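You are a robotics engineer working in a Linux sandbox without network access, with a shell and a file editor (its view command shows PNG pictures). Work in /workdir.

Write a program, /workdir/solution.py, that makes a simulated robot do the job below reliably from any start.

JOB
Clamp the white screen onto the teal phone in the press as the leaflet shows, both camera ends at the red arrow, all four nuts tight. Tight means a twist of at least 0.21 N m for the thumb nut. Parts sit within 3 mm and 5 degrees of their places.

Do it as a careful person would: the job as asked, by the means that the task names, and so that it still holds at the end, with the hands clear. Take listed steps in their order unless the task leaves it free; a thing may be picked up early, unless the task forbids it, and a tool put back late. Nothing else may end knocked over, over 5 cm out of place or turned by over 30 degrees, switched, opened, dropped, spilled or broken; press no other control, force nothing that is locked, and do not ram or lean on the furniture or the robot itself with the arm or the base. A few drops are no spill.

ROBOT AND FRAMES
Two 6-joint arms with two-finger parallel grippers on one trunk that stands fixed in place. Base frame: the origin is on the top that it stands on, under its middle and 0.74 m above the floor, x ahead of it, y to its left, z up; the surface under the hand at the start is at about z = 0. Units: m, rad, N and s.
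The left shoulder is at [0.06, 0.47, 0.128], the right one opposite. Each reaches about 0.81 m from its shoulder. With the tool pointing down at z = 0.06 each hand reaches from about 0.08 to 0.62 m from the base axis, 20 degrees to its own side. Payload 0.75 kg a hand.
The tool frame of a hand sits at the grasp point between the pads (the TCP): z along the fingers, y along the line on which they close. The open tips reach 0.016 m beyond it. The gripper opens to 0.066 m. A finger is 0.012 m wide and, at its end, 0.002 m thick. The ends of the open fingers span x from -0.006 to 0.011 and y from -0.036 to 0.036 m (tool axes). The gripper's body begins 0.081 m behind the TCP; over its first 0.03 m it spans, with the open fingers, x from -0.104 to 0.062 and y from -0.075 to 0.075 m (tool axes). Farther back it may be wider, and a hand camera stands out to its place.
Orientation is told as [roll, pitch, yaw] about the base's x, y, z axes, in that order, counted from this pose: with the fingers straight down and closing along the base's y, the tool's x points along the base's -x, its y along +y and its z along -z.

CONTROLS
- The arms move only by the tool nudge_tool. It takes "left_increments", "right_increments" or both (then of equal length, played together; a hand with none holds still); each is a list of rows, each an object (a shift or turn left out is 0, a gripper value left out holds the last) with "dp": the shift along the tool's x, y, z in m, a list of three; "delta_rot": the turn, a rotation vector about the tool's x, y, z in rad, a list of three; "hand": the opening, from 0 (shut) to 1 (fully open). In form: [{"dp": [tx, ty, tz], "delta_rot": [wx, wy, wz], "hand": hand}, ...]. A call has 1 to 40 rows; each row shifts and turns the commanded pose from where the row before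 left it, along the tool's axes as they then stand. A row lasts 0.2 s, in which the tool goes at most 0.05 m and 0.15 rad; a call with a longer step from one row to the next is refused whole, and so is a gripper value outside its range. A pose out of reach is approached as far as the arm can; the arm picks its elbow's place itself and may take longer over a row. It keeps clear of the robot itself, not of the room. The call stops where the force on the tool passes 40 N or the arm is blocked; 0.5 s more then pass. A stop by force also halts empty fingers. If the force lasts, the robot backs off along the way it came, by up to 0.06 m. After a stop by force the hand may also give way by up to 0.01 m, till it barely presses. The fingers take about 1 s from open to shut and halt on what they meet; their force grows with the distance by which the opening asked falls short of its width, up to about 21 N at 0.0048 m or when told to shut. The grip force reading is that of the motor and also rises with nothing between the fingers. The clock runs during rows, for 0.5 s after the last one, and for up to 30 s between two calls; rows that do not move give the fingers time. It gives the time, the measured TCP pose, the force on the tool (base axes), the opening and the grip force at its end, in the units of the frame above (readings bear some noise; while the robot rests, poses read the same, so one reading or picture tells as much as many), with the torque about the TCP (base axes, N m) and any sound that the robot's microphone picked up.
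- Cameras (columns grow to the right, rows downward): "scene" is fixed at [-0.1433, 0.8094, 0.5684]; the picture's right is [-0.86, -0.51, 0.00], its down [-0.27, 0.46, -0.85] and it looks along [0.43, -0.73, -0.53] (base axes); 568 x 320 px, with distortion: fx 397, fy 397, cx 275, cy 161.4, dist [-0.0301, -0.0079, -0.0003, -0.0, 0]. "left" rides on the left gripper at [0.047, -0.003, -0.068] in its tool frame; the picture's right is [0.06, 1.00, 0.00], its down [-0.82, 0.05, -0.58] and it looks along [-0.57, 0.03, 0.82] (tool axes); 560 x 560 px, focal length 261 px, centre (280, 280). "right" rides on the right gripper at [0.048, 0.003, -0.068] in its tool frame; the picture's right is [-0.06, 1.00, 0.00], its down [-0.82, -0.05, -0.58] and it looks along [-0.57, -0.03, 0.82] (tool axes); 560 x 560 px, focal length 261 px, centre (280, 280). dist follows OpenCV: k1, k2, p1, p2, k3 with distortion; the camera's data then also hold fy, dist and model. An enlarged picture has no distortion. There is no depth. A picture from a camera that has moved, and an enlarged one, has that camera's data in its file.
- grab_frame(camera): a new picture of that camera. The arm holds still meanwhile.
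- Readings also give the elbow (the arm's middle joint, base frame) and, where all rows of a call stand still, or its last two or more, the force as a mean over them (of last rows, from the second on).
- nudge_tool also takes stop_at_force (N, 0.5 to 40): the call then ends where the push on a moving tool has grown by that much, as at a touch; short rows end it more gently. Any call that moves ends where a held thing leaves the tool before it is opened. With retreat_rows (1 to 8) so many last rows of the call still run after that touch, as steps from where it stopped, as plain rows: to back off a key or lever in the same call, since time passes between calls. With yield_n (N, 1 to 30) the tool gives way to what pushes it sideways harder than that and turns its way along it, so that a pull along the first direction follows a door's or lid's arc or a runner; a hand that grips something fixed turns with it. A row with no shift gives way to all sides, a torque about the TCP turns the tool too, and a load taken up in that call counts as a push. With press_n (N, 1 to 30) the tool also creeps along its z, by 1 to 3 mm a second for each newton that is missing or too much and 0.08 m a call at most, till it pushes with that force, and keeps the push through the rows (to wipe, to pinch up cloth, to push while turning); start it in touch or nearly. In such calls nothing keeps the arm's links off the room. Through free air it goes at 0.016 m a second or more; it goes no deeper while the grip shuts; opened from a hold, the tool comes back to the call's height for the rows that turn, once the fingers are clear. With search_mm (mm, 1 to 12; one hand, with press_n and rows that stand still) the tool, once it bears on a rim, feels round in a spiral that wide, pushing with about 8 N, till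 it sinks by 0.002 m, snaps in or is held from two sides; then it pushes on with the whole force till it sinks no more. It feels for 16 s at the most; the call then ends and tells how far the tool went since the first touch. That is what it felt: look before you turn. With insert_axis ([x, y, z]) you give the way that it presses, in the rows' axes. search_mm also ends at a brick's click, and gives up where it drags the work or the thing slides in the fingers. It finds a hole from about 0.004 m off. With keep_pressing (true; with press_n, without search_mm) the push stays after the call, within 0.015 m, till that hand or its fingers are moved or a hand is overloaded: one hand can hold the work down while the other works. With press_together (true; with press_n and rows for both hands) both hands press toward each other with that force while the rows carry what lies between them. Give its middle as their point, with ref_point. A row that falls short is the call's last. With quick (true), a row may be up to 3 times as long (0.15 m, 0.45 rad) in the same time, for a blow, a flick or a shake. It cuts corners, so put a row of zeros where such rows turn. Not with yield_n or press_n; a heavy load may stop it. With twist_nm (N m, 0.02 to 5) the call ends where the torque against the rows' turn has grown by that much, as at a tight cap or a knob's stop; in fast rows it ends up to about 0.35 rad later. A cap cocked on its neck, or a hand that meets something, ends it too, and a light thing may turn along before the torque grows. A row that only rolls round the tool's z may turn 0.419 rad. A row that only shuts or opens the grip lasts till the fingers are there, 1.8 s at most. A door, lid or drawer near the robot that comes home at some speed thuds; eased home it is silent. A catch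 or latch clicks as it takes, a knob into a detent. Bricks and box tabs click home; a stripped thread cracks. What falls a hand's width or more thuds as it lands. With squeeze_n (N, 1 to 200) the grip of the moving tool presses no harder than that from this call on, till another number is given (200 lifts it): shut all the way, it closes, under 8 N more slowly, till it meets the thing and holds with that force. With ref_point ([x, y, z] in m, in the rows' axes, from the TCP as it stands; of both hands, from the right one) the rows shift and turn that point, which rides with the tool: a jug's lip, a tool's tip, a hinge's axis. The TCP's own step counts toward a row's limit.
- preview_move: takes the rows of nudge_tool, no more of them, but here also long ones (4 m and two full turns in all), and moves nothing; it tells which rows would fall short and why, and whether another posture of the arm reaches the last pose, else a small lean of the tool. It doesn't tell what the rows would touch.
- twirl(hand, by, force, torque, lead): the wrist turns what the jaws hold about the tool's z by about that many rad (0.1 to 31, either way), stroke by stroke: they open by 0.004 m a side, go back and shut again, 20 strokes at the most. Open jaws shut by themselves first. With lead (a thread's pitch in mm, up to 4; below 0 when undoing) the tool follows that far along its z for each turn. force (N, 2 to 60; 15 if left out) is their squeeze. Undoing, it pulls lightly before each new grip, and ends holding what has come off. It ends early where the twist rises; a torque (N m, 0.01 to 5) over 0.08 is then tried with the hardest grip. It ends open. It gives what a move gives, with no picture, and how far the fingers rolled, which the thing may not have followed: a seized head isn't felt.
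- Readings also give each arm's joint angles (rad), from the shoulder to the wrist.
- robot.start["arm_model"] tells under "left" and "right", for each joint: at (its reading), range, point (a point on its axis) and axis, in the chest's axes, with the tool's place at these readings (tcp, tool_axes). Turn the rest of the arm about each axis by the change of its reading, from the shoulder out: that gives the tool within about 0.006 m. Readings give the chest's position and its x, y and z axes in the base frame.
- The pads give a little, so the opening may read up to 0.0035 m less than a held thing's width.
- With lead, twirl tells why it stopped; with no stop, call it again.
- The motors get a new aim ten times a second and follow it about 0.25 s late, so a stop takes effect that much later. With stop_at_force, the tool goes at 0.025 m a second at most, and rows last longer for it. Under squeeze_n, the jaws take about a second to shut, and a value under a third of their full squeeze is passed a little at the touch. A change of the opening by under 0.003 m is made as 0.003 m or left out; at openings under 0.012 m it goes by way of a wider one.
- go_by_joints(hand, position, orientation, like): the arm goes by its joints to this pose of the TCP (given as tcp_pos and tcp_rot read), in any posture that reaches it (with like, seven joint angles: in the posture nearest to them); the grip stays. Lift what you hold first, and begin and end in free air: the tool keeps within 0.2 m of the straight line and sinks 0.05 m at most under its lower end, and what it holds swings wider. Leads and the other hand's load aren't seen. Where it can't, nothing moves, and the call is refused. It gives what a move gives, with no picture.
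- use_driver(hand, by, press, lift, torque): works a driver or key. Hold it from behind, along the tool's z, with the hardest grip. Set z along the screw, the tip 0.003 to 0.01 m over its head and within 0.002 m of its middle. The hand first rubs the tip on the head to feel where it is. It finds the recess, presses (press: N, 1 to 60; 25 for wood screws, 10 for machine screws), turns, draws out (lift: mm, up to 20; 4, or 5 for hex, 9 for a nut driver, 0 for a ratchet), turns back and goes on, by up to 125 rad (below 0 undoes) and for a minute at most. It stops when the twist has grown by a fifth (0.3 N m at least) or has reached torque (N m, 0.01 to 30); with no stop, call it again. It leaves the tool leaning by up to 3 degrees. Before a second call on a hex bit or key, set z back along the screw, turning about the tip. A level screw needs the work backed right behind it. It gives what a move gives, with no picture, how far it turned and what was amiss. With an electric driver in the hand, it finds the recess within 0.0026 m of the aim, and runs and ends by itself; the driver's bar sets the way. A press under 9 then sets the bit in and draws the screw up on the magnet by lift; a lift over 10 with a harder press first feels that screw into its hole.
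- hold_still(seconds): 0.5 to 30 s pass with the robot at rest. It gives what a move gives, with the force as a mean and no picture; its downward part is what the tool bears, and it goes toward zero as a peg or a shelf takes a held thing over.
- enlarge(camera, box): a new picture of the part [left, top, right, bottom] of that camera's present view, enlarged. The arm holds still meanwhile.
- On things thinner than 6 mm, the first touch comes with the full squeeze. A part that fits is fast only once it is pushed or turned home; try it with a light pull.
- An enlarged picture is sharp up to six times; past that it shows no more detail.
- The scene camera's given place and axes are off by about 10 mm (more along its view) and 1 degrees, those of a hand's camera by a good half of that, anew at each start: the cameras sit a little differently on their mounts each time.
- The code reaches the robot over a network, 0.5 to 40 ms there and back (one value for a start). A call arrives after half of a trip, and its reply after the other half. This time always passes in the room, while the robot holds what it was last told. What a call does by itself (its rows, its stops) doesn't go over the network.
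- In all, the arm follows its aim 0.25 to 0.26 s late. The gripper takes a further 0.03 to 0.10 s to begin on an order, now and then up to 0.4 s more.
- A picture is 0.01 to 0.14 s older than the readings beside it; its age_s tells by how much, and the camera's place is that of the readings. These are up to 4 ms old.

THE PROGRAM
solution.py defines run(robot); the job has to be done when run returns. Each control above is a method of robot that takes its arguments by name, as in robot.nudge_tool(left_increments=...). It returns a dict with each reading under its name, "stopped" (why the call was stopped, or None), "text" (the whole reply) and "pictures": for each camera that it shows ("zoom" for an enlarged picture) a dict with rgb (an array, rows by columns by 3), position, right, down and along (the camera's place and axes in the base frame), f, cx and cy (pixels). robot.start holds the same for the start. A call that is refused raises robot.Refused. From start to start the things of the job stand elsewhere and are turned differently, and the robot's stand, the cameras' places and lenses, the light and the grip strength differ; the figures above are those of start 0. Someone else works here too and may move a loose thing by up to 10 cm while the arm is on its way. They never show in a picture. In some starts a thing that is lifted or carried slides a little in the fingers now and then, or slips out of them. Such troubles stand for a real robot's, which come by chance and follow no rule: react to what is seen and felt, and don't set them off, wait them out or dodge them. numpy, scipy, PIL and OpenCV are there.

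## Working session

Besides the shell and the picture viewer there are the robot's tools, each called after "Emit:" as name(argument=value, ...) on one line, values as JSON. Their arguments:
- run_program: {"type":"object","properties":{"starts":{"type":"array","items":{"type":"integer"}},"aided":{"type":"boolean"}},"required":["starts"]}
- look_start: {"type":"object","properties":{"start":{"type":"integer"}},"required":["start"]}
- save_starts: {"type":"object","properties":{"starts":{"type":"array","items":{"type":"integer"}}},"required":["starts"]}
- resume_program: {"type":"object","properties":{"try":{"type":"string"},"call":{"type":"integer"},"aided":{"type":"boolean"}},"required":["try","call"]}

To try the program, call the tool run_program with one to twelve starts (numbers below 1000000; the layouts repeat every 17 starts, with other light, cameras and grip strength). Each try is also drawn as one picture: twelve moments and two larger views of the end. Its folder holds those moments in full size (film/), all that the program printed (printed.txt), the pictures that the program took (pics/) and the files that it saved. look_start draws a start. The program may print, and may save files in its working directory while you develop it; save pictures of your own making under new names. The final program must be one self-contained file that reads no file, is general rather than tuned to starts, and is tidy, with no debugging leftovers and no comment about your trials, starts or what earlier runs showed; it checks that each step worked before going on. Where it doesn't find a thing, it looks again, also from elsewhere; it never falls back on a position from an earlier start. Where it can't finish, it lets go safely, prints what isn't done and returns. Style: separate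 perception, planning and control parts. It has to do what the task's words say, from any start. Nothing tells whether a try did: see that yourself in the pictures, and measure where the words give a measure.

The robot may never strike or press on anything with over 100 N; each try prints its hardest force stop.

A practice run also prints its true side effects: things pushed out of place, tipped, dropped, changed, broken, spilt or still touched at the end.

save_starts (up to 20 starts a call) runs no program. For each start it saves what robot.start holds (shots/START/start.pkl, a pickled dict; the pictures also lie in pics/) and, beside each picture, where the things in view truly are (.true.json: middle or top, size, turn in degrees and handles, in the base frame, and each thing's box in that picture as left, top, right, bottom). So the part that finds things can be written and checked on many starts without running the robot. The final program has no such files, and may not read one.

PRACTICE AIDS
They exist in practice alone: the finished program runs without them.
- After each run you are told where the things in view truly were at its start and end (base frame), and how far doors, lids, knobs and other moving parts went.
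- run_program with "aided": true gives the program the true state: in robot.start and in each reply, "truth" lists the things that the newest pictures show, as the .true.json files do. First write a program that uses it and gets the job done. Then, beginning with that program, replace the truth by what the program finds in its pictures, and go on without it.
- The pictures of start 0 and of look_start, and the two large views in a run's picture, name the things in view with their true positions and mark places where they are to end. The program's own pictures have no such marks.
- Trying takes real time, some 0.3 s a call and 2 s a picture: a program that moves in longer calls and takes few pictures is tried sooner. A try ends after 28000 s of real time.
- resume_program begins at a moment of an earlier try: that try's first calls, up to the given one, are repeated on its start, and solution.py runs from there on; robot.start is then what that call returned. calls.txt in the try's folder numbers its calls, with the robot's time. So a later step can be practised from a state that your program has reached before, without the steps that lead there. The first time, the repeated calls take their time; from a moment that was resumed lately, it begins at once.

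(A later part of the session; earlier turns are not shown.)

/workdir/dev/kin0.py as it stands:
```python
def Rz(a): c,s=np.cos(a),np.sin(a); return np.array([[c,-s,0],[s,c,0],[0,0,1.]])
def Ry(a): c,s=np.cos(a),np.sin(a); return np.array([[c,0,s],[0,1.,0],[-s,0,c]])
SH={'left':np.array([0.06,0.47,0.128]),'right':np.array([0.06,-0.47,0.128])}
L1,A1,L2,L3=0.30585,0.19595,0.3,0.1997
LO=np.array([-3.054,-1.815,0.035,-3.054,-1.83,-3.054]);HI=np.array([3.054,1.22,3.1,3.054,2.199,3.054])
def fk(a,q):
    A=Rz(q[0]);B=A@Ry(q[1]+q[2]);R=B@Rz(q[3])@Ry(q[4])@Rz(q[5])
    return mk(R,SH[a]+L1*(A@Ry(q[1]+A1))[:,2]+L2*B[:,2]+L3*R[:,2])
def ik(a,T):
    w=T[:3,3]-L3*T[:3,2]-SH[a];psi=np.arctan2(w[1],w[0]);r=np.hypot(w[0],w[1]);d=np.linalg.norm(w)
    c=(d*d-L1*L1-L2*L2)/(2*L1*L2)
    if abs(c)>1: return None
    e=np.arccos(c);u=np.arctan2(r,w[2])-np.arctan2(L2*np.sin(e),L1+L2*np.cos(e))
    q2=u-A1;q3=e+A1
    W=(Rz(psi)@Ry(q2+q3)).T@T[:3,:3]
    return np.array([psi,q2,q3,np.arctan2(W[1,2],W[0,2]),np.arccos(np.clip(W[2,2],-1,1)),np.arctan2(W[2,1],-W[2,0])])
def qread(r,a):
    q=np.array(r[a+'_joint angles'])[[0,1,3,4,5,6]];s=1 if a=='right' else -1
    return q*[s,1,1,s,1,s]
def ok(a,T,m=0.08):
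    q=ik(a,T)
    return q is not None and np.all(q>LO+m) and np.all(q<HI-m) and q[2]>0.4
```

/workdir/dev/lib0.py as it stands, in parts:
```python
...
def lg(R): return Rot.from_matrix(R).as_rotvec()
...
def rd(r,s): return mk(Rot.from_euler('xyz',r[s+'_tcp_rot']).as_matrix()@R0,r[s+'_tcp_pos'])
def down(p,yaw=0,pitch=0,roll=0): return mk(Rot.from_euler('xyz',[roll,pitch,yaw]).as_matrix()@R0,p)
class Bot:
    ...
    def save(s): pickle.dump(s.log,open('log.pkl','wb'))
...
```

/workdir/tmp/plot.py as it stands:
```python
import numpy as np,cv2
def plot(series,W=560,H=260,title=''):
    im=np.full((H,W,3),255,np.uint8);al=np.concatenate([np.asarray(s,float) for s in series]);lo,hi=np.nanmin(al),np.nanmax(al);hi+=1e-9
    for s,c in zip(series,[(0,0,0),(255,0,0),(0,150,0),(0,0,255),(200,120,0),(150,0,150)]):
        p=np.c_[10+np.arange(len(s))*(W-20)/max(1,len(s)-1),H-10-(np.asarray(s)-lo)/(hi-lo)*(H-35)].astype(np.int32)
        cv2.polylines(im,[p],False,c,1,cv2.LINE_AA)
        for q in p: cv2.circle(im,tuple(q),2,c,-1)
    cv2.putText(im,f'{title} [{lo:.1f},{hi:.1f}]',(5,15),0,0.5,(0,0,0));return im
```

Emit:
run_program(starts=[9], aided=true)

```text
start 9: the program ran to its end; ended at 199 s after 256 calls; force stops 0; side effects: none; picture: runs/009_start9/film.png
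truly, at the start (base frame, m): press base middle [0.236, -0.051, 0.028], turned -83.0 degrees; silicone pad middle [0.254, 0.173, 0.013], turned -67.0 degrees; teal phone body middle [0.196, 0.312, 0.014], turned -67.0 degrees; screen bezel middle [0.335, 0.208, 0.012], turned -67.0 degrees; white touch screen middle [0.277, 0.346, 0.012], turned -67.0 degrees; yellow cushion middle [0.416, 0.242, 0.014], turned -67.0 degrees; corner block middle [0.188, -0.478, 0.012], turned -65.0 degrees; spacer sleeve middle [0.084, -0.143, 0.011], turned -140.0 degrees; corner block middle [0.307, -0.241, 0.012], turned -64.0 degrees; spacer sleeve middle [0.169, -0.258, 0.011], turned -45.0 degrees; corner block middle [0.351, -0.048, 0.012], turned -64.0 degrees; spacer sleeve middle [0.488, -0.138, 0.011], turned -130.0 degrees; corner block middle [0.293, -0.289, 0.012], turned -143.0 degrees; spacer sleeve middle [0.272, -0.455, 0.011], turned 175.0 degrees; pressure plate middle [0.47, -0.29, 0.02], turned -90.0 degrees; thumb nut middle [0.388, -0.135, 0.008], turned -144.0 degrees
truly, at the end (base frame, m): press base middle [0.236, -0.051, 0.028], turned -83.0 degrees; silicone pad middle [0.254, 0.173, 0.013], turned -67.0 degrees; teal phone body middle [0.196, 0.312, 0.014], turned -67.0 degrees; screen bezel middle [0.335, 0.208, 0.012], turned -67.0 degrees; white touch screen middle [0.277, 0.346, 0.012], turned -67.0 degrees; yellow cushion middle [0.416, 0.242, 0.014], turned -67.0 degrees; corner block middle [0.188, -0.478, 0.012], turned -65.0 degrees; spacer sleeve middle [0.084, -0.143, 0.011], turned -140.0 degrees; corner block middle [0.307, -0.241, 0.012], turned -64.0 degrees; spacer sleeve middle [0.169, -0.258, 0.011], turned -45.0 degrees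; corner block middle [0.388, 0.012, 0.012], turned -59.0 degrees; corner block middle [0.293, -0.289, 0.012], turned -143.0 degrees; spacer sleeve middle [0.272, -0.455, 0.011], turned 175.0 degrees; pressure plate middle [0.47, -0.29, 0.02], turned -90.0 degrees; thumb nut middle [0.388, -0.135, 0.008], turned -144.0 degrees; thumb nut middle [0.365, -0.225, 0.008], turned 84.0 degrees
```

```bash
cd /workdir; cat > tmp/b2.py <<'E'
exec(open('/workdir/dev/lib0.py').read());exec(open('/workdir/dev/kin0.py').read());exec(open('tmp/plot.py').read())
rec=pickle.load(open('runs/009_start9/rec.pkl','rb'));ims=[]
for k in('tiny','zero','rep1','rep5'):
    c,m=[np.array([r[i] for r in rec[k]]) for i in range(2)];P=np.array([fk('right',q)[:3,3] for q in m])*1e3
    print(k,'mean lag',((c-m).mean(0)*1e3).round(1),'sd',((m).std(0)*1e3).round(1),'xyz sd',P.std(0).round(2),'step sd',np.diff(P,axis=0).std(0).round(2))
    ims.append(plot(list(((m-m.mean(0))*1e3).T),600,260,k))
for j in(0,4,5,3):
    c,m=[np.array([r[i] for r in rec['j%d'%(j+1)]]) for i in range(2)]
    ims.append(plot([(c[:,j]-c[0,j])*1e3,(m[:,j]-c[0,j])*1e3],600,260,'j%d'%(j+1)));print(j+1,(m.std(0)*1e3).round(1))
Image.fromarray(np.vstack([np.hstack(ims[i:i+2]) for i in range(0,8,2)])).save('tmp/b.png')
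E
python tmp/b2.py
```

```text
tiny mean lag [-0.4 -6.7 10.5  5.1 -7.9 -2.6] sd [0.4 0.9 8.4 0.4 6.2 0.6] xyz sd [0.32 0.77 2.85] step sd [0.13 0.16 0.57]
zero mean lag [ 0.1 -8.1  4.1  4.8 -3.2 -1.6] sd [0.2 0.2 0.4 0.  0.3 0.2] xyz sd [0.1  0.03 0.07] step sd [0.05 0.04 0.05]
rep1 mean lag [ 0.2 -8.6 11.9  5.1 -7.3 -2.4] sd [0.3 0.7 3.4 0.4 2.6 0.5] xyz sd [0.17 0.38 0.92] step sd [0.19 0.38 0.61]
rep5 mean lag [ 0.3 -7.3 11.4  5.  -7.5 -2.3] sd [0.2 0.7 2.1 0.3 0.8 0.3] xyz sd [0.23 0.32 0.82] step sd [0.4  0.47 1.18]
1 [5.2 1.3 2.1 0.  2.1 1.6]
5 [1.1 0.8 4.1 1.2 8.3 0.9]
6 [0.4 0.6 2.  1.3 2.  7.3]
4 [0.3 0.9 1.9 5.1 2.2 0.4]
```

View /workdir/tmp/b.png

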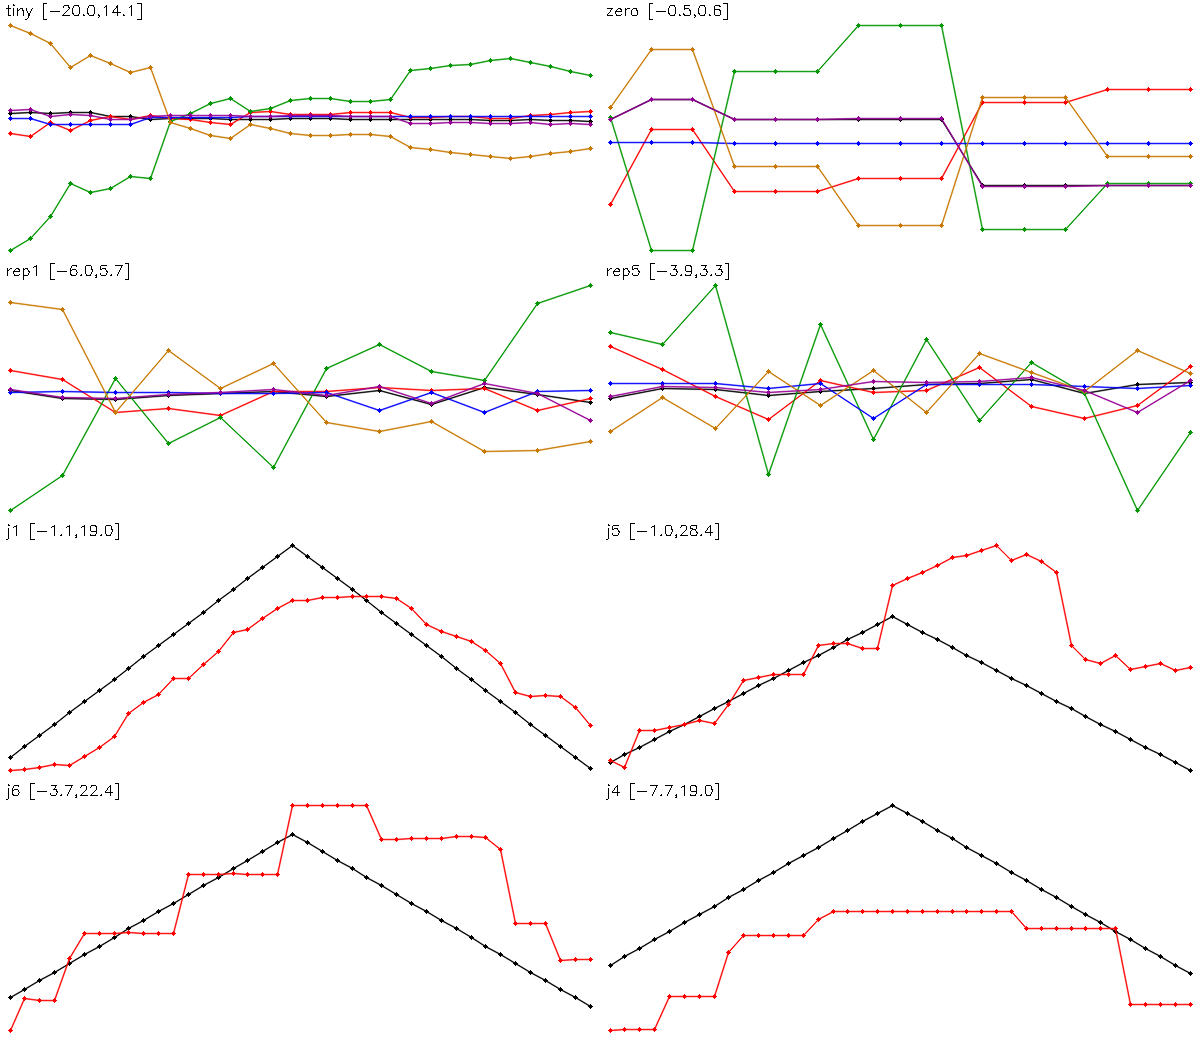

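```bash
cd /workdir; cat > dev/e5.py <<'E'
import io,contextlib
def run(robot):
    with contextlib.redirect_stdout(open('out.txt','w')):
        run2(robot)
def run2(robot):
    b=Bot(robot); rec={}
    b.go('left',down([0.3,0.35,0.2],-0.3))
    a='right'
    def go(T,n=1,still=0):
        rows=b.rows(a,T,step=max(1e-6,min(0.04,np.linalg.norm(T[:3,3]-b.cmd[a][:3,3])/n*1.001)))+[{}]*still
        b.r=robot.nudge_tool(right_increments=rows);b.cmd[a]=T;return (T,{k:v for k,v in b.r.items() if k!='pictures'})
    for nm,P,yaw in(('a',[0.33,-0.02,0.09],1.0),('b',[0.3,-0.25,0.09],0.5)):
        f=lambda d:down(np.add(P,np.array(d)*1e-3),yaw)
        b.go(a,f([0,0,50]))
        rec[nm+'tiny']=[go(f([0.05*(i%2),0,0])) for i in range(25)]
        rec[nm+'z']=[go(f([0,0,-0.5*i])) for i in range(30)]+[go(f([0,0,-15+0.5*i])) for i in range(30)]
        rec[nm+'x']=[go(f([0.3*i,0,0])) for i in range(20)]+[go(f([6-0.3*i,0,0])) for i in range(20)]
    pickle.dump(rec,open('rec.pkl','wb'))
E
cat dev/lib0.py dev/kin0.py dev/e5.py > solution.py; python -c "import solution"; echo ok; sed -n 3,60p runs/009_start9/calls.txt | awk '{printf "%s ", $2}'
```

```text
ok
5.2 5.8 6.6 7.3 8.0 8.7 9.4 10.1 10.8 11.5 12.2 12.9 13.6 14.3 15.0 15.7 16.4 17.1 17.8 18.6 19.2 20.0 20.7 21.4 22.1 22.8 23.5 24.2 24.9 25.6 26.3 27.0 27.7 28.4 29.1 29.8 30.5 31.2 31.9 32.6 33.4 34.1 34.8 35.5 36.2 36.9 37.6 38.5 39.2 40.1 40.8 41.7 42.4 43.3 44.0 44.9 45.6 46.5 
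```

Emit:
run_program(starts=[9], aided=true)

```text
start 9: the program ran to its end; ended at 183 s after 253 calls; force stops 0; side effects: none; picture: runs/010_start9/film.png
truly, at the start (base frame, m): press base middle [0.236, -0.051, 0.028], turned -83.0 degrees; silicone pad middle [0.254, 0.173, 0.013], turned -67.0 degrees; teal phone body middle [0.196, 0.312, 0.014], turned -67.0 degrees; screen bezel middle [0.335, 0.208, 0.012], turned -67.0 degrees; white touch screen middle [0.277, 0.346, 0.012], turned -67.0 degrees; yellow cushion middle [0.416, 0.242, 0.014], turned -67.0 degrees; corner block middle [0.188, -0.478, 0.012], turned -65.0 degrees; spacer sleeve middle [0.084, -0.143, 0.011], turned -140.0 degrees; corner block middle [0.307, -0.241, 0.012], turned -64.0 degrees; spacer sleeve middle [0.169, -0.258, 0.011], turned -45.0 degrees; corner block middle [0.351, -0.048, 0.012], turned -64.0 degrees; spacer sleeve middle [0.488, -0.138, 0.011], turned -130.0 degrees; corner block middle [0.293, -0.289, 0.012], turned -143.0 degrees; spacer sleeve middle [0.272, -0.455, 0.011], turned 175.0 degrees; pressure plate middle [0.47, -0.29, 0.02], turned -90.0 degrees; thumb nut middle [0.388, -0.135, 0.008], turned -144.0 degrees
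truly, at the end (base frame, m): press base middle [0.236, -0.051, 0.028], turned -83.0 degrees; silicone pad middle [0.254, 0.173, 0.013], turned -67.0 degrees; teal phone body middle [0.196, 0.312, 0.014], turned -67.0 degrees; screen bezel middle [0.335, 0.208, 0.012], turned -67.0 degrees; white touch screen middle [0.277, 0.346, 0.012], turned -67.0 degrees; yellow cushion middle [0.416, 0.242, 0.014], turned -67.0 degrees; corner block middle [0.188, -0.478, 0.012], turned -65.0 degrees; spacer sleeve middle [0.084, -0.143, 0.011], turned -140.0 degrees; corner block middle [0.307, -0.241, 0.012], turned -64.0 degrees; spacer sleeve middle [0.169, -0.258, 0.011], turned -45.0 degrees; corner block middle [0.351, -0.048, 0.012], turned -64.0 degrees; spacer sleeve middle [0.488, -0.138, 0.011], turned -130.0 degrees; corner block middle [0.293, -0.289, 0.012], turned -143.0 degrees; spacer sleeve middle [0.272, -0.455, 0.011], turned 175.0 degrees; pressure plate middle [0.47, -0.29, 0.02], turned -90.0 degrees; thumb nut middle [0.388, -0.135, 0.008], turned -144.0 degrees
```

```bash
cd /workdir; cat > tmp/b3.py <<'E'
exec(open('/workdir/dev/lib0.py').read());exec(open('/workdir/dev/kin0.py').read());exec(open('tmp/plot.py').read())
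rec=pickle.load(open('runs/010_start9/rec.pkl','rb'));a='right';cols=[]
def J(q):
    T=fk(a,q);return np.array([np.r_[(fk(a,q+1e-6*e)[:3,3]-T[:3,3]),lg(fk(a,q+1e-6*e)[:3,:3]@T[:3,:3].T)]/1e-6 for e in np.eye(6)]).T
for nm in 'ab':
    L=rec[nm+'tiny']+rec[nm+'z']+rec[nm+'x']
    c=np.array([ik(a,T) for T,r in L]);m=np.array([ik(a,rd(r,a)) for T,r in L]);tau=np.array([J(q).T@np.r_[r['right_wrist_force'],r['right_ft_torque']] for q,(T,r) in zip(m,L)])
    C=np.array([T[:3,3] for T,r in L]);P=np.array([r['right_tcp_pos'] for T,r in L])
    ims=[plot([(C[:,k]-C[0,k])*1e3,(P[:,k]-C[0,k])*1e3],700,170,'xyz'[k]) for k in range(3)]
    for j,kp in((0,43),(1,265),(2,227),(4,37)):
        k=np.polyfit(c[:,j]-m[:,j],tau[:,j],1);print(nm,j+1,k,np.corrcoef(c[:,j]-m[:,j],tau[:,j])[0,1],tau[:,j].min(),tau[:,j].max())
        ims.append(plot([(c[:,j]-c[0,j])*1e3,(m[:,j]-c[0,j])*1e3,(m[:,j]-tau[:,j]/kp-c[0,j])*1e3],700,200,'j%d cmd, read, aim'%(j+1)))
    cols.append(np.vstack(ims))
Image.fromarray(np.hstack(cols)).save('tmp/b.png')
E
python tmp/b3.py
```

```text
a 1 [-76.2447   0.0259] -0.38221255070126825 -0.8130830035225305 1.0151833102396517
a 2 [-143.7314   -1.3204] -0.21960394804907823 -3.1763802007596564 3.225306274188481
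a 3 [-211.1648    2.044 ] -0.7102823272817301 -3.958504932371917 5.720148141059412
a 5 [115.0695   1.0985] 0.5128268799340733 -2.3432331463039056 3.8360800950610057
b 1 [-45.5824   0.1208] -0.3681920814379941 -0.574440142250292 0.6368100016393669
b 2 [-110.0798    0.234 ] -0.8166216531371681 -2.017624879373033 2.0882877506397497
b 3 [-278.9875    0.1731] -0.8771624130578992 -3.490598951812216 3.4453910186482557
b 5 [-2.3001  0.1784] -0.015384800659207944 -1.8614556409823948 1.558012335974827
```

View /workdir/tmp/b.png

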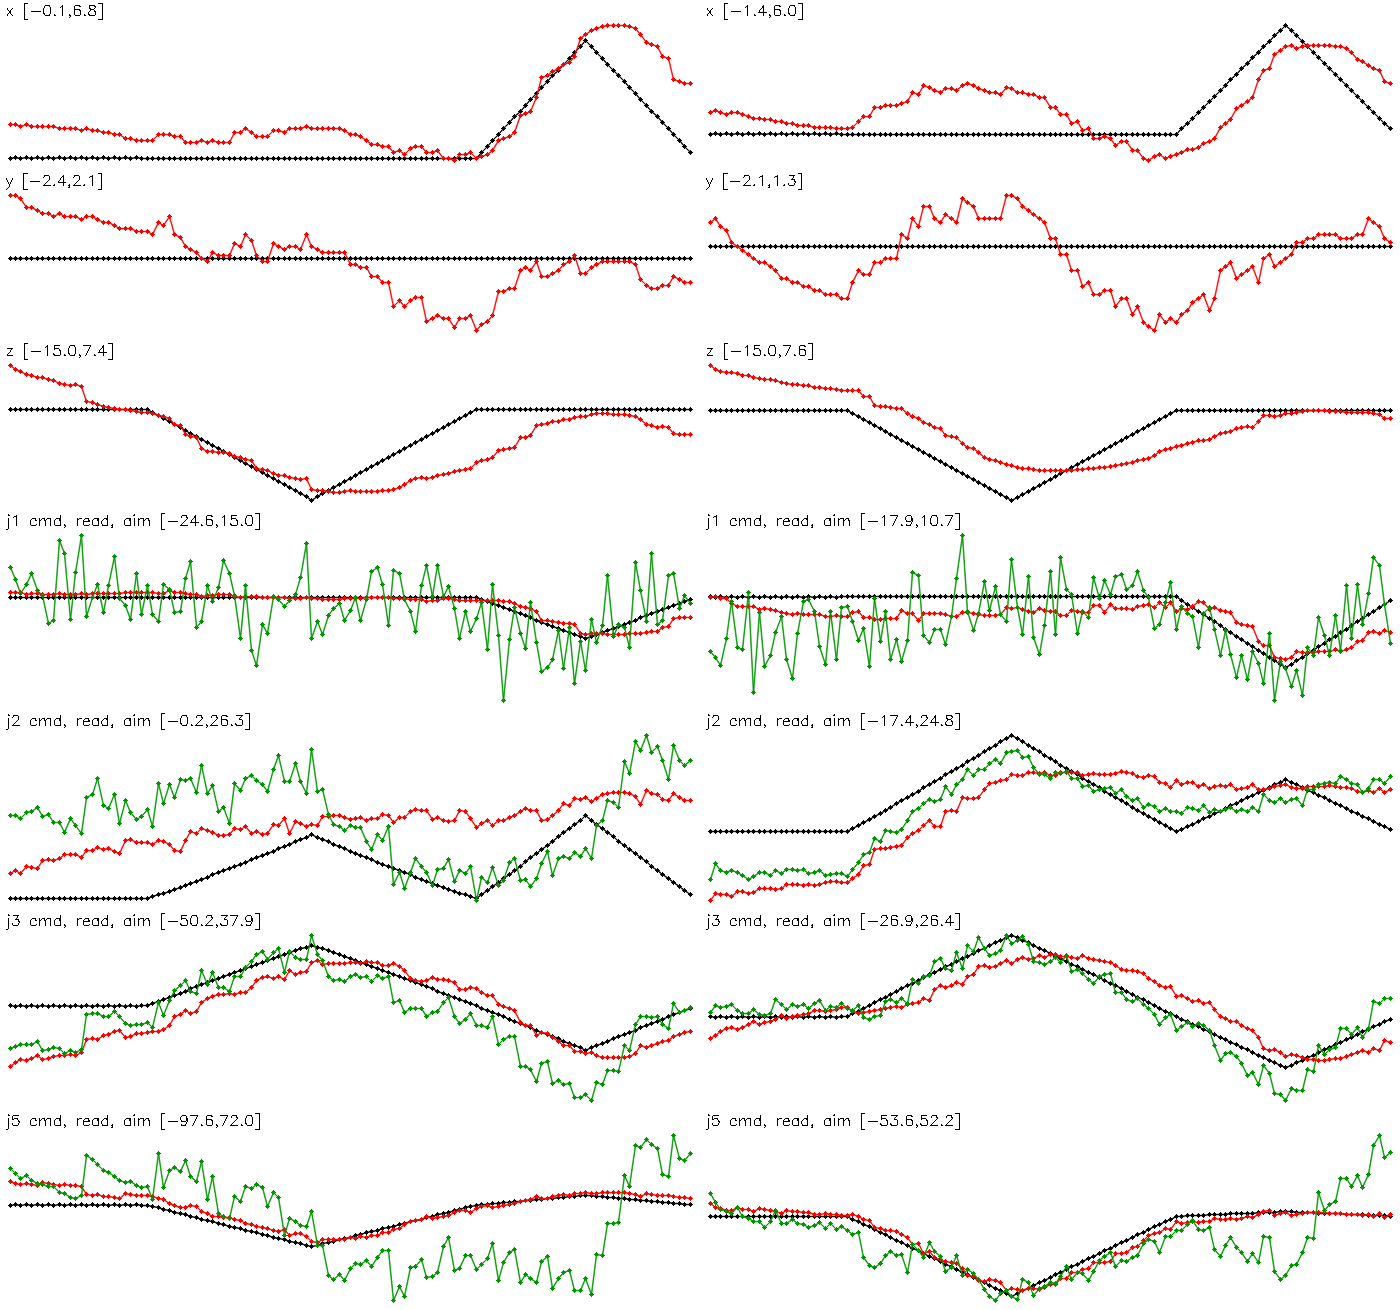

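```bash
cd /workdir; cat > dev/e6.py <<'E'
import io,contextlib
def run(robot):
    with contextlib.redirect_stdout(open('out.txt','w')):
        run2(robot)
def Jac(a,q):
    T=fk(a,q);return np.array([np.r_[(fk(a,q+1e-6*e)[:3,3]-T[:3,3]),lg(fk(a,q+1e-6*e)[:3,:3]@T[:3,:3].T)]/1e-6 for e in np.eye(6)]).T
def run2(robot):
    b=Bot(robot); rec=[]
    b.go('left',down([0.3,0.35,0.2],-0.3))
    a='right';rng=np.random.default_rng(0)
    def go(T):
        b.r=robot.nudge_tool(right_increments=b.rows(a,T));b.cmd[a]=T;return rd(b.r,a)
    def err(G,M): return np.r_[G[:3,3]-M[:3,3],lg(G[:3,:3]@M[:3,:3].T)]
    for k in range(10):
        r=rng.uniform(0.3,0.57);psi=rng.uniform(0.5,1.1);G=down([0.06+r*np.cos(psi),-0.47+r*np.sin(psi),0.09],psi+rng.uniform(-1.5,1.5),rng.choice([0,0,-0.3]))
        for var in 'ABCD':
            H=G.copy();H[:3,3]+=[rng.uniform(-.05,0),rng.uniform(-.05,0.0),0.07];go(H);H=G.copy();H[2,3]+=0.03;go(H);M=go(G);E=[];last=np.sign(ik(a,G)-ik(a,H))
            for it in range(12):
                e=err(G,M);E.append(e);q=ik(a,M);c=ik(a,b.cmd[a]);J=Jac(a,q)
                if var=='A': dq=np.linalg.solve(J,e)
                if var=='B':
                    W=np.diag([1,1,.6,.08,.08,.08]);A=W@J;dq=np.linalg.solve(A.T@A+np.diag([.05,.3,.05,.03,.03,.01])**2,A.T@W@e)
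                if var=='C':
                    dq=np.linalg.solve(J,e);s=np.sign(dq);kick=np.array([2,10,6,2,3,2])*1e-3*(s!=last)*(abs(dq)>np.array([.6,1.5,1.5,2,2,4])*1e-3);last=np.where(kick>0,s,last);dq=dq+s*kick
                if var=='D':
                    W=np.diag([1,1,.6,.08,.08,.08]);A=W@J;dq=np.linalg.solve(A.T@A+np.diag([.05,.3,.05,.03,.03,.01])**2,A.T@W@e)
                    s=np.sign(dq);kick=np.array([2,10,6,2,3,2])*1e-3*(s!=last)*(abs(dq)>np.array([.6,1.5,1.5,2,2,4])*1e-3);last=np.where(kick>0,s,last);dq=dq+s*kick
                M=go(fk(a,c+dq))
            rec.append((var,np.array(E)))
    pickle.dump(rec,open('rec.pkl','wb'))
E
cat dev/lib0.py dev/kin0.py dev/e6.py > solution.py; python -c "import solution"; echo ok
```

```text
ok
```

Emit:
run_program(starts=[9], aided=true)

```text
start 9: the program ran to its end; ended at 463 s after 601 calls; force stops 0; side effects: none; picture: runs/011_start9/film.png
truly, at the start (base frame, m): press base middle [0.236, -0.051, 0.028], turned -83.0 degrees; silicone pad middle [0.254, 0.173, 0.013], turned -67.0 degrees; teal phone body middle [0.196, 0.312, 0.014], turned -67.0 degrees; screen bezel middle [0.335, 0.208, 0.012], turned -67.0 degrees; white touch screen middle [0.277, 0.346, 0.012], turned -67.0 degrees; yellow cushion middle [0.416, 0.242, 0.014], turned -67.0 degrees; corner block middle [0.188, -0.478, 0.012], turned -65.0 degrees; spacer sleeve middle [0.084, -0.143, 0.011], turned -140.0 degrees; corner block middle [0.307, -0.241, 0.012], turned -64.0 degrees; spacer sleeve middle [0.169, -0.258, 0.011], turned -45.0 degrees; corner block middle [0.351, -0.048, 0.012], turned -64.0 degrees; spacer sleeve middle [0.488, -0.138, 0.011], turned -130.0 degrees; corner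 block middle [0.293, -0.289, 0.012], turned -143.0 degrees; spacer sleeve middle [0.272, -0.455, 0.011], turned 175.0 degrees; pressure plate middle [0.47, -0.29, 0.02], turned -90.0 degrees; thumb nut middle [0.388, -0.135, 0.008], turned -144.0 degrees
truly, at the end (base frame, m): press base middle [0.236, -0.051, 0.028], turned -83.0 degrees; silicone pad middle [0.254, 0.173, 0.013], turned -67.0 degrees; teal phone body middle [0.196, 0.312, 0.014], turned -67.0 degrees; screen bezel middle [0.335, 0.208, 0.012], turned -67.0 degrees; white touch screen middle [0.277, 0.346, 0.012], turned -67.0 degrees; yellow cushion middle [0.416, 0.242, 0.014], turned -67.0 degrees; corner block middle [0.188, -0.478, 0.012], turned -65.0 degrees; spacer sleeve middle [0.084, -0.143, 0.011], turned -140.0 degrees; corner block middle [0.307, -0.241, 0.012], turned -64.0 degrees; spacer sleeve middle [0.169, -0.258, 0.011], turned -45.0 degrees; corner block middle [0.351, -0.048, 0.012], turned -64.0 degrees; spacer sleeve middle [0.488, -0.138, 0.011], turned -130.0 degrees; corner block middle [0.293, -0.289, 0.012], turned -143.0 degrees; spacer sleeve middle [0.272, -0.455, 0.011], turned 175.0 degrees; pressure plate middle [0.47, -0.29, 0.02], turned -90.0 degrees; thumb nut middle [0.388, -0.135, 0.008], turned -144.0 degrees
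```

```bash
cd /workdir; cat > tmp/b4.py <<'E'
exec(open('/workdir/dev/lib0.py').read())
import sys
rec=pickle.load(open(sys.argv[1]+'/rec.pkl','rb'))
for v in sorted(set(r[0] for r in rec)):
    E=np.array([e for k,e in rec if k==v]);lat=np.hypot(E[...,0],E[...,1])*1e3;z=abs(E[...,2])*1e3;rot=np.degrees(np.linalg.norm(E[...,3:],axis=2))
    print(v,'lat',np.sqrt((lat**2).mean(0)).round(2));print('  z  ',np.sqrt((z**2).mean(0)).round(2));print('  rot',np.sqrt((rot**2).mean(0)).round(2))
    ok=(lat<.4)&(z<.7)&(rot<.7);print('  first ok',[int(o.argmax()) if o.any() else None for o in ok])
E
python tmp/b4.py runs/011_start9
```

```text
A lat [2.35 0.69 1.31 1.78 1.58 1.27 1.23 0.88 0.86 1.21 1.02 1.15]
  z   [6.68 1.44 2.51 2.34 1.75 1.34 0.94 0.84 0.82 0.92 1.15 1.25]
  rot [0.74 0.28 0.33 0.46 0.44 0.46 0.32 0.31 0.25 0.32 0.34 0.31]
  first ok [1, 4, None, 8, None, 10, 7, None, 1, 5]
B lat [2.5  1.   1.09 1.65 1.67 1.41 0.91 0.69 0.85 0.91 1.15 0.93]
  z   [6.35 0.61 1.33 1.9  1.36 0.99 0.68 0.72 0.75 0.71 0.65 0.57]
  rot [0.71 0.65 0.53 0.36 0.34 0.3  0.3  0.33 0.3  0.33 0.34 0.31]
  first ok [None, 5, None, 6, 7, None, None, 5, None, None]
C lat [2.1  0.77 1.23 1.34 1.1  1.05 0.86 0.95 1.05 1.04 0.91 1.21]
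  z   [7.29 1.67 2.71 2.11 2.11 2.11 1.68 1.63 1.38 1.09 1.19 0.97]
  rot [0.72 0.31 0.44 0.49 0.38 0.38 0.32 0.43 0.44 0.34 0.29 0.38]
  first ok [None, None, None, None, None, None, 8, 9, 7, 4]
D lat [2.46 0.92 1.37 1.21 1.28 1.26 0.57 0.8  1.01 0.75 0.87 0.73]
  z   [6.78 0.37 1.47 1.48 1.31 0.78 0.89 0.94 0.94 0.61 0.63 0.57]
  rot [0.79 0.6  0.55 0.46 0.45 0.32 0.25 0.31 0.42 0.37 0.36 0.36]
  first ok [None, 11, 7, 9, 6, 10, 6, 5, 9, 6]
```

```bash
cd /workdir; python - <<'E'
s=open('dev/e6.py').read()
s=s.replace("def go(T):\n        b.r=robot.nudge_tool(right_increments=b.rows(a,T))","def go(T):\n        b.r=robot.nudge_tool(right_increments=b.rows(a,T)+[{}]*2)")
i=s.index("                if var=='A'");j=s.index("                M=go(fk")
s=s[:i]+"""                W=np.diag([1,1,.6,.08,.08,.08]);A=W@J;dw=np.linalg.solve(A.T@A+np.diag([.05,.3,.05,.03,.03,.01])**2,A.T@W@e);dq=np.linalg.solve(J,e)
                Q.append((c,q))
                if var=='A': dq=dq*0.9
                if var=='B': dq=dw*0.9
                if var=='C': dq=dw*(0.8 if it==0 else 0.6)
                if var=='D':
                    dq=dw*0.8;s=np.sign(dq);kick=np.array([1.5,0,5,1,2,0])*1e-3*(s!=last)*(abs(dq)>np.array([.6,1.5,1.5,2,2,4])*1e-3);last=np.where(kick>0,s,last);dq=dq+s*kick
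"""+s[j:]
s=s.replace("E=[];","E=[];Q=[];").replace("rec.append((var,np.array(E)))","rec.append((var,np.array(E)));raw.append((var,np.array(Q)))").replace("rec=[]","rec=[];raw=[]").replace("range(12)","range(10)")
s+="    pickle.dump(raw,open('raw.pkl','wb'))\n"
open('dev/e6.py','w').write(s)
E
cat dev/lib0.py dev/kin0.py dev/e6.py > solution.py; python -c "import solution"; echo ok
```

```text
ok
```

Emit:
run_program(starts=[9], aided=true)

```text
start 9: the program ran to its end; ended at 611 s after 521 calls; force stops 0; side effects: none; picture: runs/012_start9/film.png
truly, at the start (base frame, m): press base middle [0.236, -0.051, 0.028], turned -83.0 degrees; silicone pad middle [0.254, 0.173, 0.013], turned -67.0 degrees; teal phone body middle [0.196, 0.312, 0.014], turned -67.0 degrees; screen bezel middle [0.335, 0.208, 0.012], turned -67.0 degrees; white touch screen middle [0.277, 0.346, 0.012], turned -67.0 degrees; yellow cushion middle [0.416, 0.242, 0.014], turned -67.0 degrees; corner block middle [0.188, -0.478, 0.012], turned -65.0 degrees; spacer sleeve middle [0.084, -0.143, 0.011], turned -140.0 degrees; corner block middle [0.307, -0.241, 0.012], turned -64.0 degrees; spacer sleeve middle [0.169, -0.258, 0.011], turned -45.0 degrees; corner block middle [0.351, -0.048, 0.012], turned -64.0 degrees; spacer sleeve middle [0.488, -0.138, 0.011], turned -130.0 degrees; corner block middle [0.293, -0.289, 0.012], turned -143.0 degrees; spacer sleeve middle [0.272, -0.455, 0.011], turned 175.0 degrees; pressure plate middle [0.47, -0.29, 0.02], turned -90.0 degrees; thumb nut middle [0.388, -0.135, 0.008], turned -144.0 degrees
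truly, at the end (base frame, m): press base middle [0.236, -0.051, 0.028], turned -83.0 degrees; silicone pad middle [0.254, 0.173, 0.013], turned -67.0 degrees; teal phone body middle [0.196, 0.312, 0.014], turned -67.0 degrees; screen bezel middle [0.335, 0.208, 0.012], turned -67.0 degrees; white touch screen middle [0.277, 0.346, 0.012], turned -67.0 degrees; yellow cushion middle [0.416, 0.242, 0.014], turned -67.0 degrees; corner block middle [0.188, -0.478, 0.012], turned -65.0 degrees; spacer sleeve middle [0.084, -0.143, 0.011], turned -140.0 degrees; corner block middle [0.307, -0.241, 0.012], turned -64.0 degrees; spacer sleeve middle [0.169, -0.258, 0.011], turned -45.0 degrees; corner block middle [0.351, -0.048, 0.012], turned -64.0 degrees; spacer sleeve middle [0.488, -0.138, 0.011], turned -130.0 degrees; corner block middle [0.293, -0.289, 0.012], turned -143.0 degrees; spacer sleeve middle [0.272, -0.455, 0.011], turned 175.0 degrees; pressure plate middle [0.47, -0.29, 0.02], turned -90.0 degrees; thumb nut middle [0.44, -0.148, 0.008], turned -139.0 degrees
```

```bash
cd /workdir; python tmp/b4.py runs/012_start9; cat > tmp/b5.py <<'E'
exec(open('/workdir/dev/lib0.py').read());exec(open('tmp/plot.py').read())
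raw=pickle.load(open('runs/012_start9/raw.pkl','rb'))
Q=np.array([q for v,q in raw])*1e3  # run, it, (c,q), joint
c,q=Q[:,:,0],Q[:,:,1]
for j in range(6):
    dq=(q[:,2:,j]-q[:,1:-1,j]).ravel();X=np.c_[(c[:,2:,j]-c[:,1:-1,j]).ravel(),(c[:,1:-1,j]-c[:,:-2,j]).ravel(),(q[:,1:-1,j]-q[:,:-2,j]).ravel()]
    k=np.linalg.lstsq(X,dq,rcond=None)[0];print(j+1,'dq~dc,dc_prev,dq_prev',k.round(2),'sd dq',dq.std().round(2),'res',(dq-X@k).std().round(2),'sd dc',X[:,0].std().round(2))
ims=[]
for r in (1,5,10,14,18,23):
    ims.append(np.hstack([plot([c[r,:,j]-q[r,-1,j],q[r,:,j]-q[r,-1,j]],260,170,'j%d'%(j+1)) for j in range(5)]))
Image.fromarray(np.vstack(ims)).save('tmp/b.png')
E
python tmp/b5.py
```

```text
A lat [1.7  0.88 1.25 1.27 1.13 1.1  1.17 1.2  0.87 0.72]
  z   [6.45 0.77 1.58 1.91 1.53 1.39 1.23 1.1  1.09 1.48]
  rot [0.77 0.22 0.34 0.36 0.36 0.36 0.43 0.37 0.35 0.26]
  first ok [None, None, None, None, None, None, 1, None, 1, None]
B lat [1.75 0.98 0.87 1.   1.3  2.05 1.51 0.99 0.89 0.86]
  z   [6.91 1.59 0.82 0.83 1.2  1.68 1.09 0.74 0.58 0.82]
  rot [0.84 0.78 0.79 0.73 0.57 0.39 0.33 0.35 0.44 0.41]
  first ok [None, None, None, 7, None, None, 9, None, 7, 9]
C lat [1.34 1.1  1.11 1.04 1.02 1.41 1.54 1.69 1.37 1.12]
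  z   [6.68 1.74 0.98 0.97 1.11 1.16 1.48 1.24 1.03 0.71]
  rot [0.72 0.76 0.64 0.61 0.69 0.69 0.46 0.35 0.35 0.3 ]
  first ok [None, 9, None, None, None, None, None, None, None, None]
D lat [1.56 0.78 0.86 1.18 1.28 1.16 1.03 0.76 1.19 1.01]
  z   [6.18 1.89 0.81 0.9  0.92 0.86 0.63 0.65 0.8  0.58]
  rot [0.74 0.67 0.65 0.56 0.52 0.48 0.4  0.45 0.52 0.39]
  first ok [None, 9, None, None, 8, 7, 8, None, None, None]
1 dq~dc,dc_prev,dq_prev [0.41 0.25 0.04] sd dq 1.52 res 1.3 sd dc 1.3
2 dq~dc,dc_prev,dq_prev [0.31 0.06 0.07] sd dq 1.38 res 1.28 sd dc 1.42
3 dq~dc,dc_prev,dq_prev [0.23 0.23 0.01] sd dq 2.64 res 2.09 sd dc 2.58
4 dq~dc,dc_prev,dq_prev [ 0.48  0.92 -0.35] sd dq 3.99 res 3.01 sd dc 2.24
5 dq~dc,dc_prev,dq_prev [ 0.47  0.4  -0.21] sd dq 3.99 res 3.06 sd dc 2.81
6 dq~dc,dc_prev,dq_prev [ 0.96  0.45 -0.07] sd dq 4.79 res 3.6 sd dc 2.7
```

View /workdir/tmp/b.png

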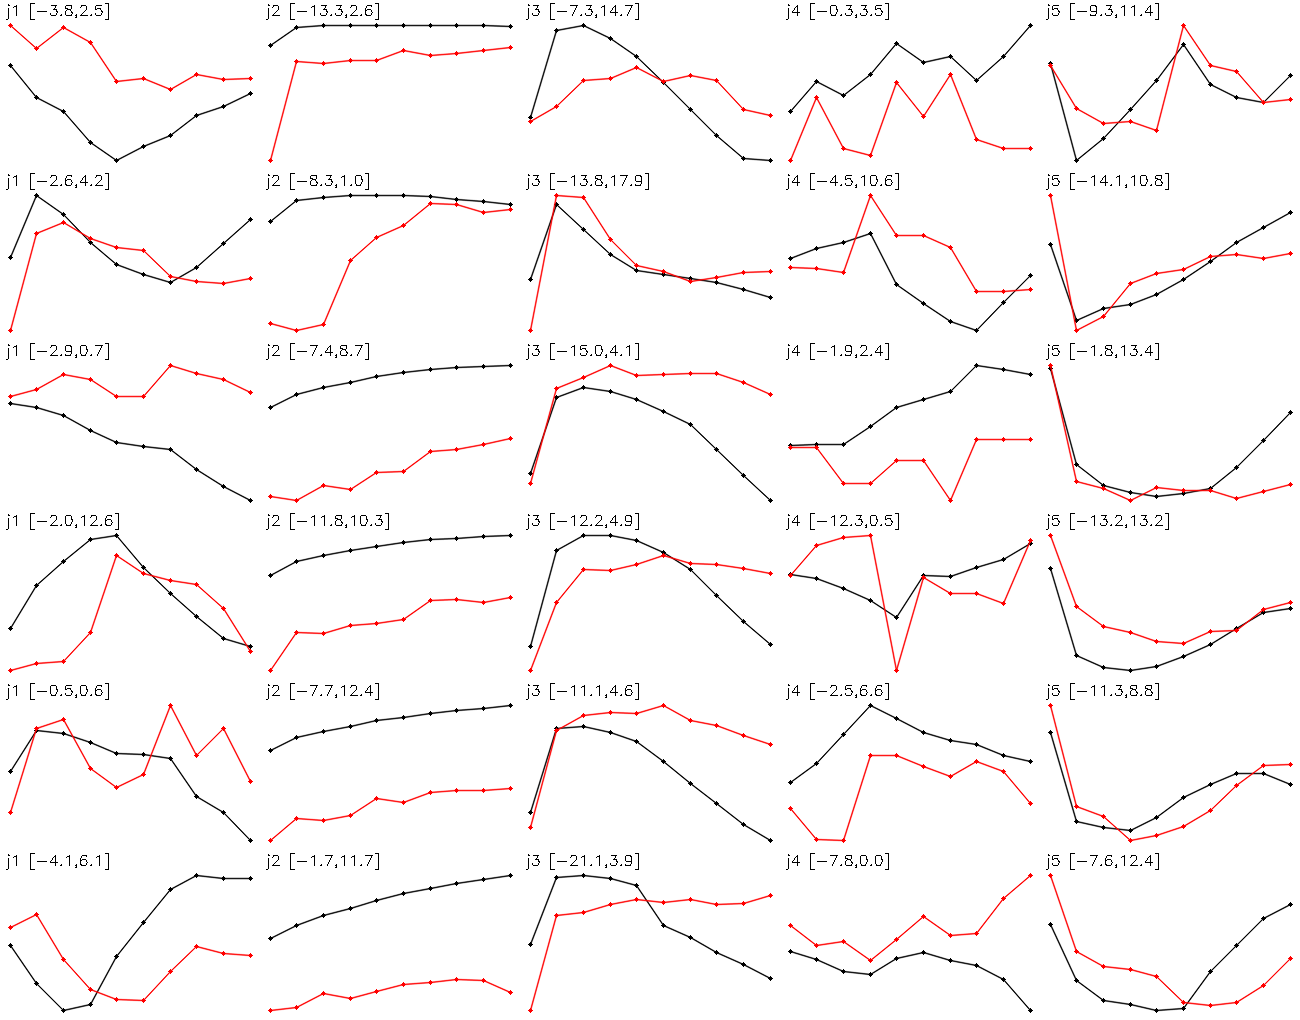

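```bash
cd /workdir; cat > dev/e6.py <<'E'
import io,contextlib
def run(robot):
    with contextlib.redirect_stdout(open('out.txt','w')):
        run2(robot)
def run2(robot):
    b=Bot(robot); rec=[];raw=[]
    b.go('left',down([0.3,0.35,0.2],-0.3))
    a='right';rng=np.random.default_rng(0)
    def go(*Ts,still=1):
        rows=[]
        for T in Ts: rows+=b.rows(a,T);b.cmd[a]=T
        b.r=robot.nudge_tool(right_increments=rows+[{}]*still);return rd(b.r,a)
    def err(G,M): return np.r_[G[:3,3]-M[:3,3],lg(G[:3,:3]@M[:3,:3].T)]
    def up(T,h): T=T.copy();T[2,3]+=h;return T
    for k in range(8):
        r=rng.uniform(0.3,0.57);psi=rng.uniform(0.5,1.1);G=down([0.06+r*np.cos(psi),-0.47+r*np.sin(psi),0.09],psi+rng.uniform(-1.5,1.5),rng.choice([0,0,-0.3]))
        for var in 'ABCD':
            H=G.copy();H[:3,3]+=[rng.uniform(-.05,0),rng.uniform(-.05,0.0),0.07];go(H);c=ik(a,G);E=[];Q=[]
            for it in range(8):
                C=fk(a,c);h={'A':.02,'B':.02,'C':.03,'D':.02}[var];U=up(C,h);side=np.array([10,0,0,15,0,20])*1e-3
                S=fk(a,ik(a,U)+side)
                if var=='A': M=go(U,U,up(C,h/2),C)
                if var=='B': M=go(S,S,U,up(C,h/2),C)
                if var=='C': M=go(S,S,U,up(C,h*.7),up(C,h*.4),up(C,h*.15),C)
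                if var=='D': M=go(S,S,fk(a,(ik(a,S)+c)/2),C)
                E.append(err(G,M));Q.append((c,ik(a,M)));c=c+(ik(a,G)-ik(a,M))*[1,.7,.5,.5,.5,.5,.5,.5][it]
            rec.append((var,np.array(E)));raw.append((var,np.array(Q)))
    pickle.dump(rec,open('rec.pkl','wb'));pickle.dump(raw,open('raw.pkl','wb'))
E
cat dev/lib0.py dev/kin0.py dev/e6.py > solution.py; python -c "import solution"; echo ok
```

```text
ok
```

Emit:
run_program(starts=[9], aided=true)

```text
start 9: the program ran to its end; ended at 496 s after 289 calls; force stops 0; side effects: none; picture: runs/013_start9/film.png
truly, at the start (base frame, m): press base middle [0.236, -0.051, 0.028], turned -83.0 degrees; silicone pad middle [0.254, 0.173, 0.013], turned -67.0 degrees; teal phone body middle [0.196, 0.312, 0.014], turned -67.0 degrees; screen bezel middle [0.335, 0.208, 0.012], turned -67.0 degrees; white touch screen middle [0.277, 0.346, 0.012], turned -67.0 degrees; yellow cushion middle [0.416, 0.242, 0.014], turned -67.0 degrees; corner block middle [0.188, -0.478, 0.012], turned -65.0 degrees; spacer sleeve middle [0.084, -0.143, 0.011], turned -140.0 degrees; corner block middle [0.307, -0.241, 0.012], turned -64.0 degrees; spacer sleeve middle [0.169, -0.258, 0.011], turned -45.0 degrees; corner block middle [0.351, -0.048, 0.012], turned -64.0 degrees; spacer sleeve middle [0.488, -0.138, 0.011], turned -130.0 degrees; corner block middle [0.293, -0.289, 0.012], turned -143.0 degrees; spacer sleeve middle [0.272, -0.455, 0.011], turned 175.0 degrees; pressure plate middle [0.47, -0.29, 0.02], turned -90.0 degrees; thumb nut middle [0.388, -0.135, 0.008], turned -144.0 degrees
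truly, at the end (base frame, m): press base middle [0.236, -0.051, 0.028], turned -83.0 degrees; silicone pad middle [0.254, 0.173, 0.013], turned -67.0 degrees; teal phone body middle [0.196, 0.312, 0.014], turned -67.0 degrees; screen bezel middle [0.335, 0.208, 0.012], turned -67.0 degrees; white touch screen middle [0.277, 0.346, 0.012], turned -67.0 degrees; yellow cushion middle [0.416, 0.242, 0.014], turned -67.0 degrees; corner block middle [0.188, -0.478, 0.012], turned -65.0 degrees; spacer sleeve middle [0.084, -0.143, 0.011], turned -140.0 degrees; corner block middle [0.307, -0.241, 0.012], turned -64.0 degrees; spacer sleeve middle [0.169, -0.258, 0.011], turned -45.0 degrees; corner block middle [0.351, -0.048, 0.012], turned -64.0 degrees; spacer sleeve middle [0.488, -0.138, 0.011], turned -130.0 degrees; corner block middle [0.293, -0.289, 0.012], turned -143.0 degrees; spacer sleeve middle [0.272, -0.455, 0.011], turned 175.0 degrees; pressure plate middle [0.47, -0.29, 0.02], turned -90.0 degrees; thumb nut middle [0.388, -0.135, 0.008], turned -144.0 degrees
```

```bash
cd /workdir; python tmp/b4.py runs/013_start9; python - <<'E'
import pickle,numpy as np
np.set_printoptions(precision=1,suppress=True,linewidth=160)
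raw=pickle.load(open('runs/013_start9/raw.pkl','rb'))
for v in 'ABCD':
    Q=np.array([q for k,q in raw if k==v])*1e3;e=Q[:,:,0]-Q[:,:,1];print(v,'lag sd',np.sqrt(e[:,1:].var(1,ddof=1).mean(0)),'mean',e.mean((0,1)),'between',e.mean(1).std(0))
print(e[0].T,e[3].T)
E
```

```text
A lat [2.92 1.18 1.11 1.18 0.93 1.02 0.9  0.51]
  z   [5.5  0.54 1.31 1.54 0.7  1.7  1.4  1.91]
  rot [0.79 0.25 0.22 0.24 0.26 0.24 0.21 0.25]
  first ok [None, None, None, 4, 7, 5, 7, None]
B lat [1.65 1.6  0.84 1.01 1.01 0.98 0.69 0.88]
  z   [5.54 0.34 0.76 1.59 1.2  1.81 0.82 1.62]
  rot [0.72 0.3  0.28 0.26 0.27 0.31 0.25 0.25]
  first ok [2, None, 6, 1, None, None, 6, None]
C lat [1.9  1.34 0.82 0.86 0.89 0.76 0.96 0.92]
  z   [5.56 0.83 0.9  1.85 1.52 0.83 1.36 1.33]
  rot [0.81 0.28 0.3  0.29 0.3  0.21 0.27 0.27]
  first ok [None, None, None, 2, 3, 2, 7, 5]
D lat [1.39 0.86 0.74 1.14 0.91 0.69 0.94 0.97]
  z   [4.45 1.07 1.57 1.82 2.33 1.44 1.45 1.13]
  rot [0.75 0.4  0.25 0.35 0.33 0.33 0.27 0.32]
  first ok [1, 3, None, 7, 4, None, 6, 5]
A lag sd [1.8 3.6 3.5 1.8 3.2 3. ] mean [ 3.5  7.6  3.4  3.2 -1.7  2.5] between [2.3 5.  5.8 4.2 4.5 3.3]
B lag sd [1.7 2.9 3.6 2.8 3.3 3.2] mean [ 1.4  8.4  3.8  0.5 -1.9 -0.1] between [2.1 4.  5.6 3.1 4.7 3.4]
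C lag sd [1.9 2.6 3.2 2.2 3.4 2.9] mean [ 1.4  7.9  3.7  0.8 -1.7 -0.2] between [2.2 5.7 5.7 3.6 4.4 4.4]
D lag sd [1.8 3.6 3.  2.5 3.2 3.4] mean [ 0.9  6.   2.4  0.  -0.8 -0.4] between [1.4 6.6 4.9 2.4 3.7 2.6]
[[  0.5  -0.3   0.9  -0.5  -1.7  -1.2  -4.1  -2.1]
 [ 11.6   5.6   1.4  -2.3  -4.9  -7.1  -9.4 -11.4]
 [  4.1  13.7   9.2   7.4   5.5   4.5   8.7  12.7]
 [ -4.4  -2.5  -0.   -2.8   0.2  -2.4   1.1  -2.6]
 [  0.7 -11.6  -4.8  -1.4  -6.5  -0.7  -4.4  -9.3]
 [ -2.1   2.8   1.6   0.1  -1.3  -0.   -4.8  -2.2]] [[ 3.2  1.2  1.   1.7  1.9  3.2  2.9  2.9]
 [ 9.7 10.7  9.3  7.8  8.5  7.6  6.6  5.8]
 [ 0.1 -4.5 -3.4 -5.  -6.4 -3.4 -1.8 -2.4]
 [ 0.6 -0.9  1.9 -0.7  0.4  0.   2.5  1. ]
 [ 1.   7.9 10.1  5.3  6.5  2.4  2.1  3.5]
 [ 2.8  6.6  1.   2.5  1.9  3.7 -0.8  3.6]]
```

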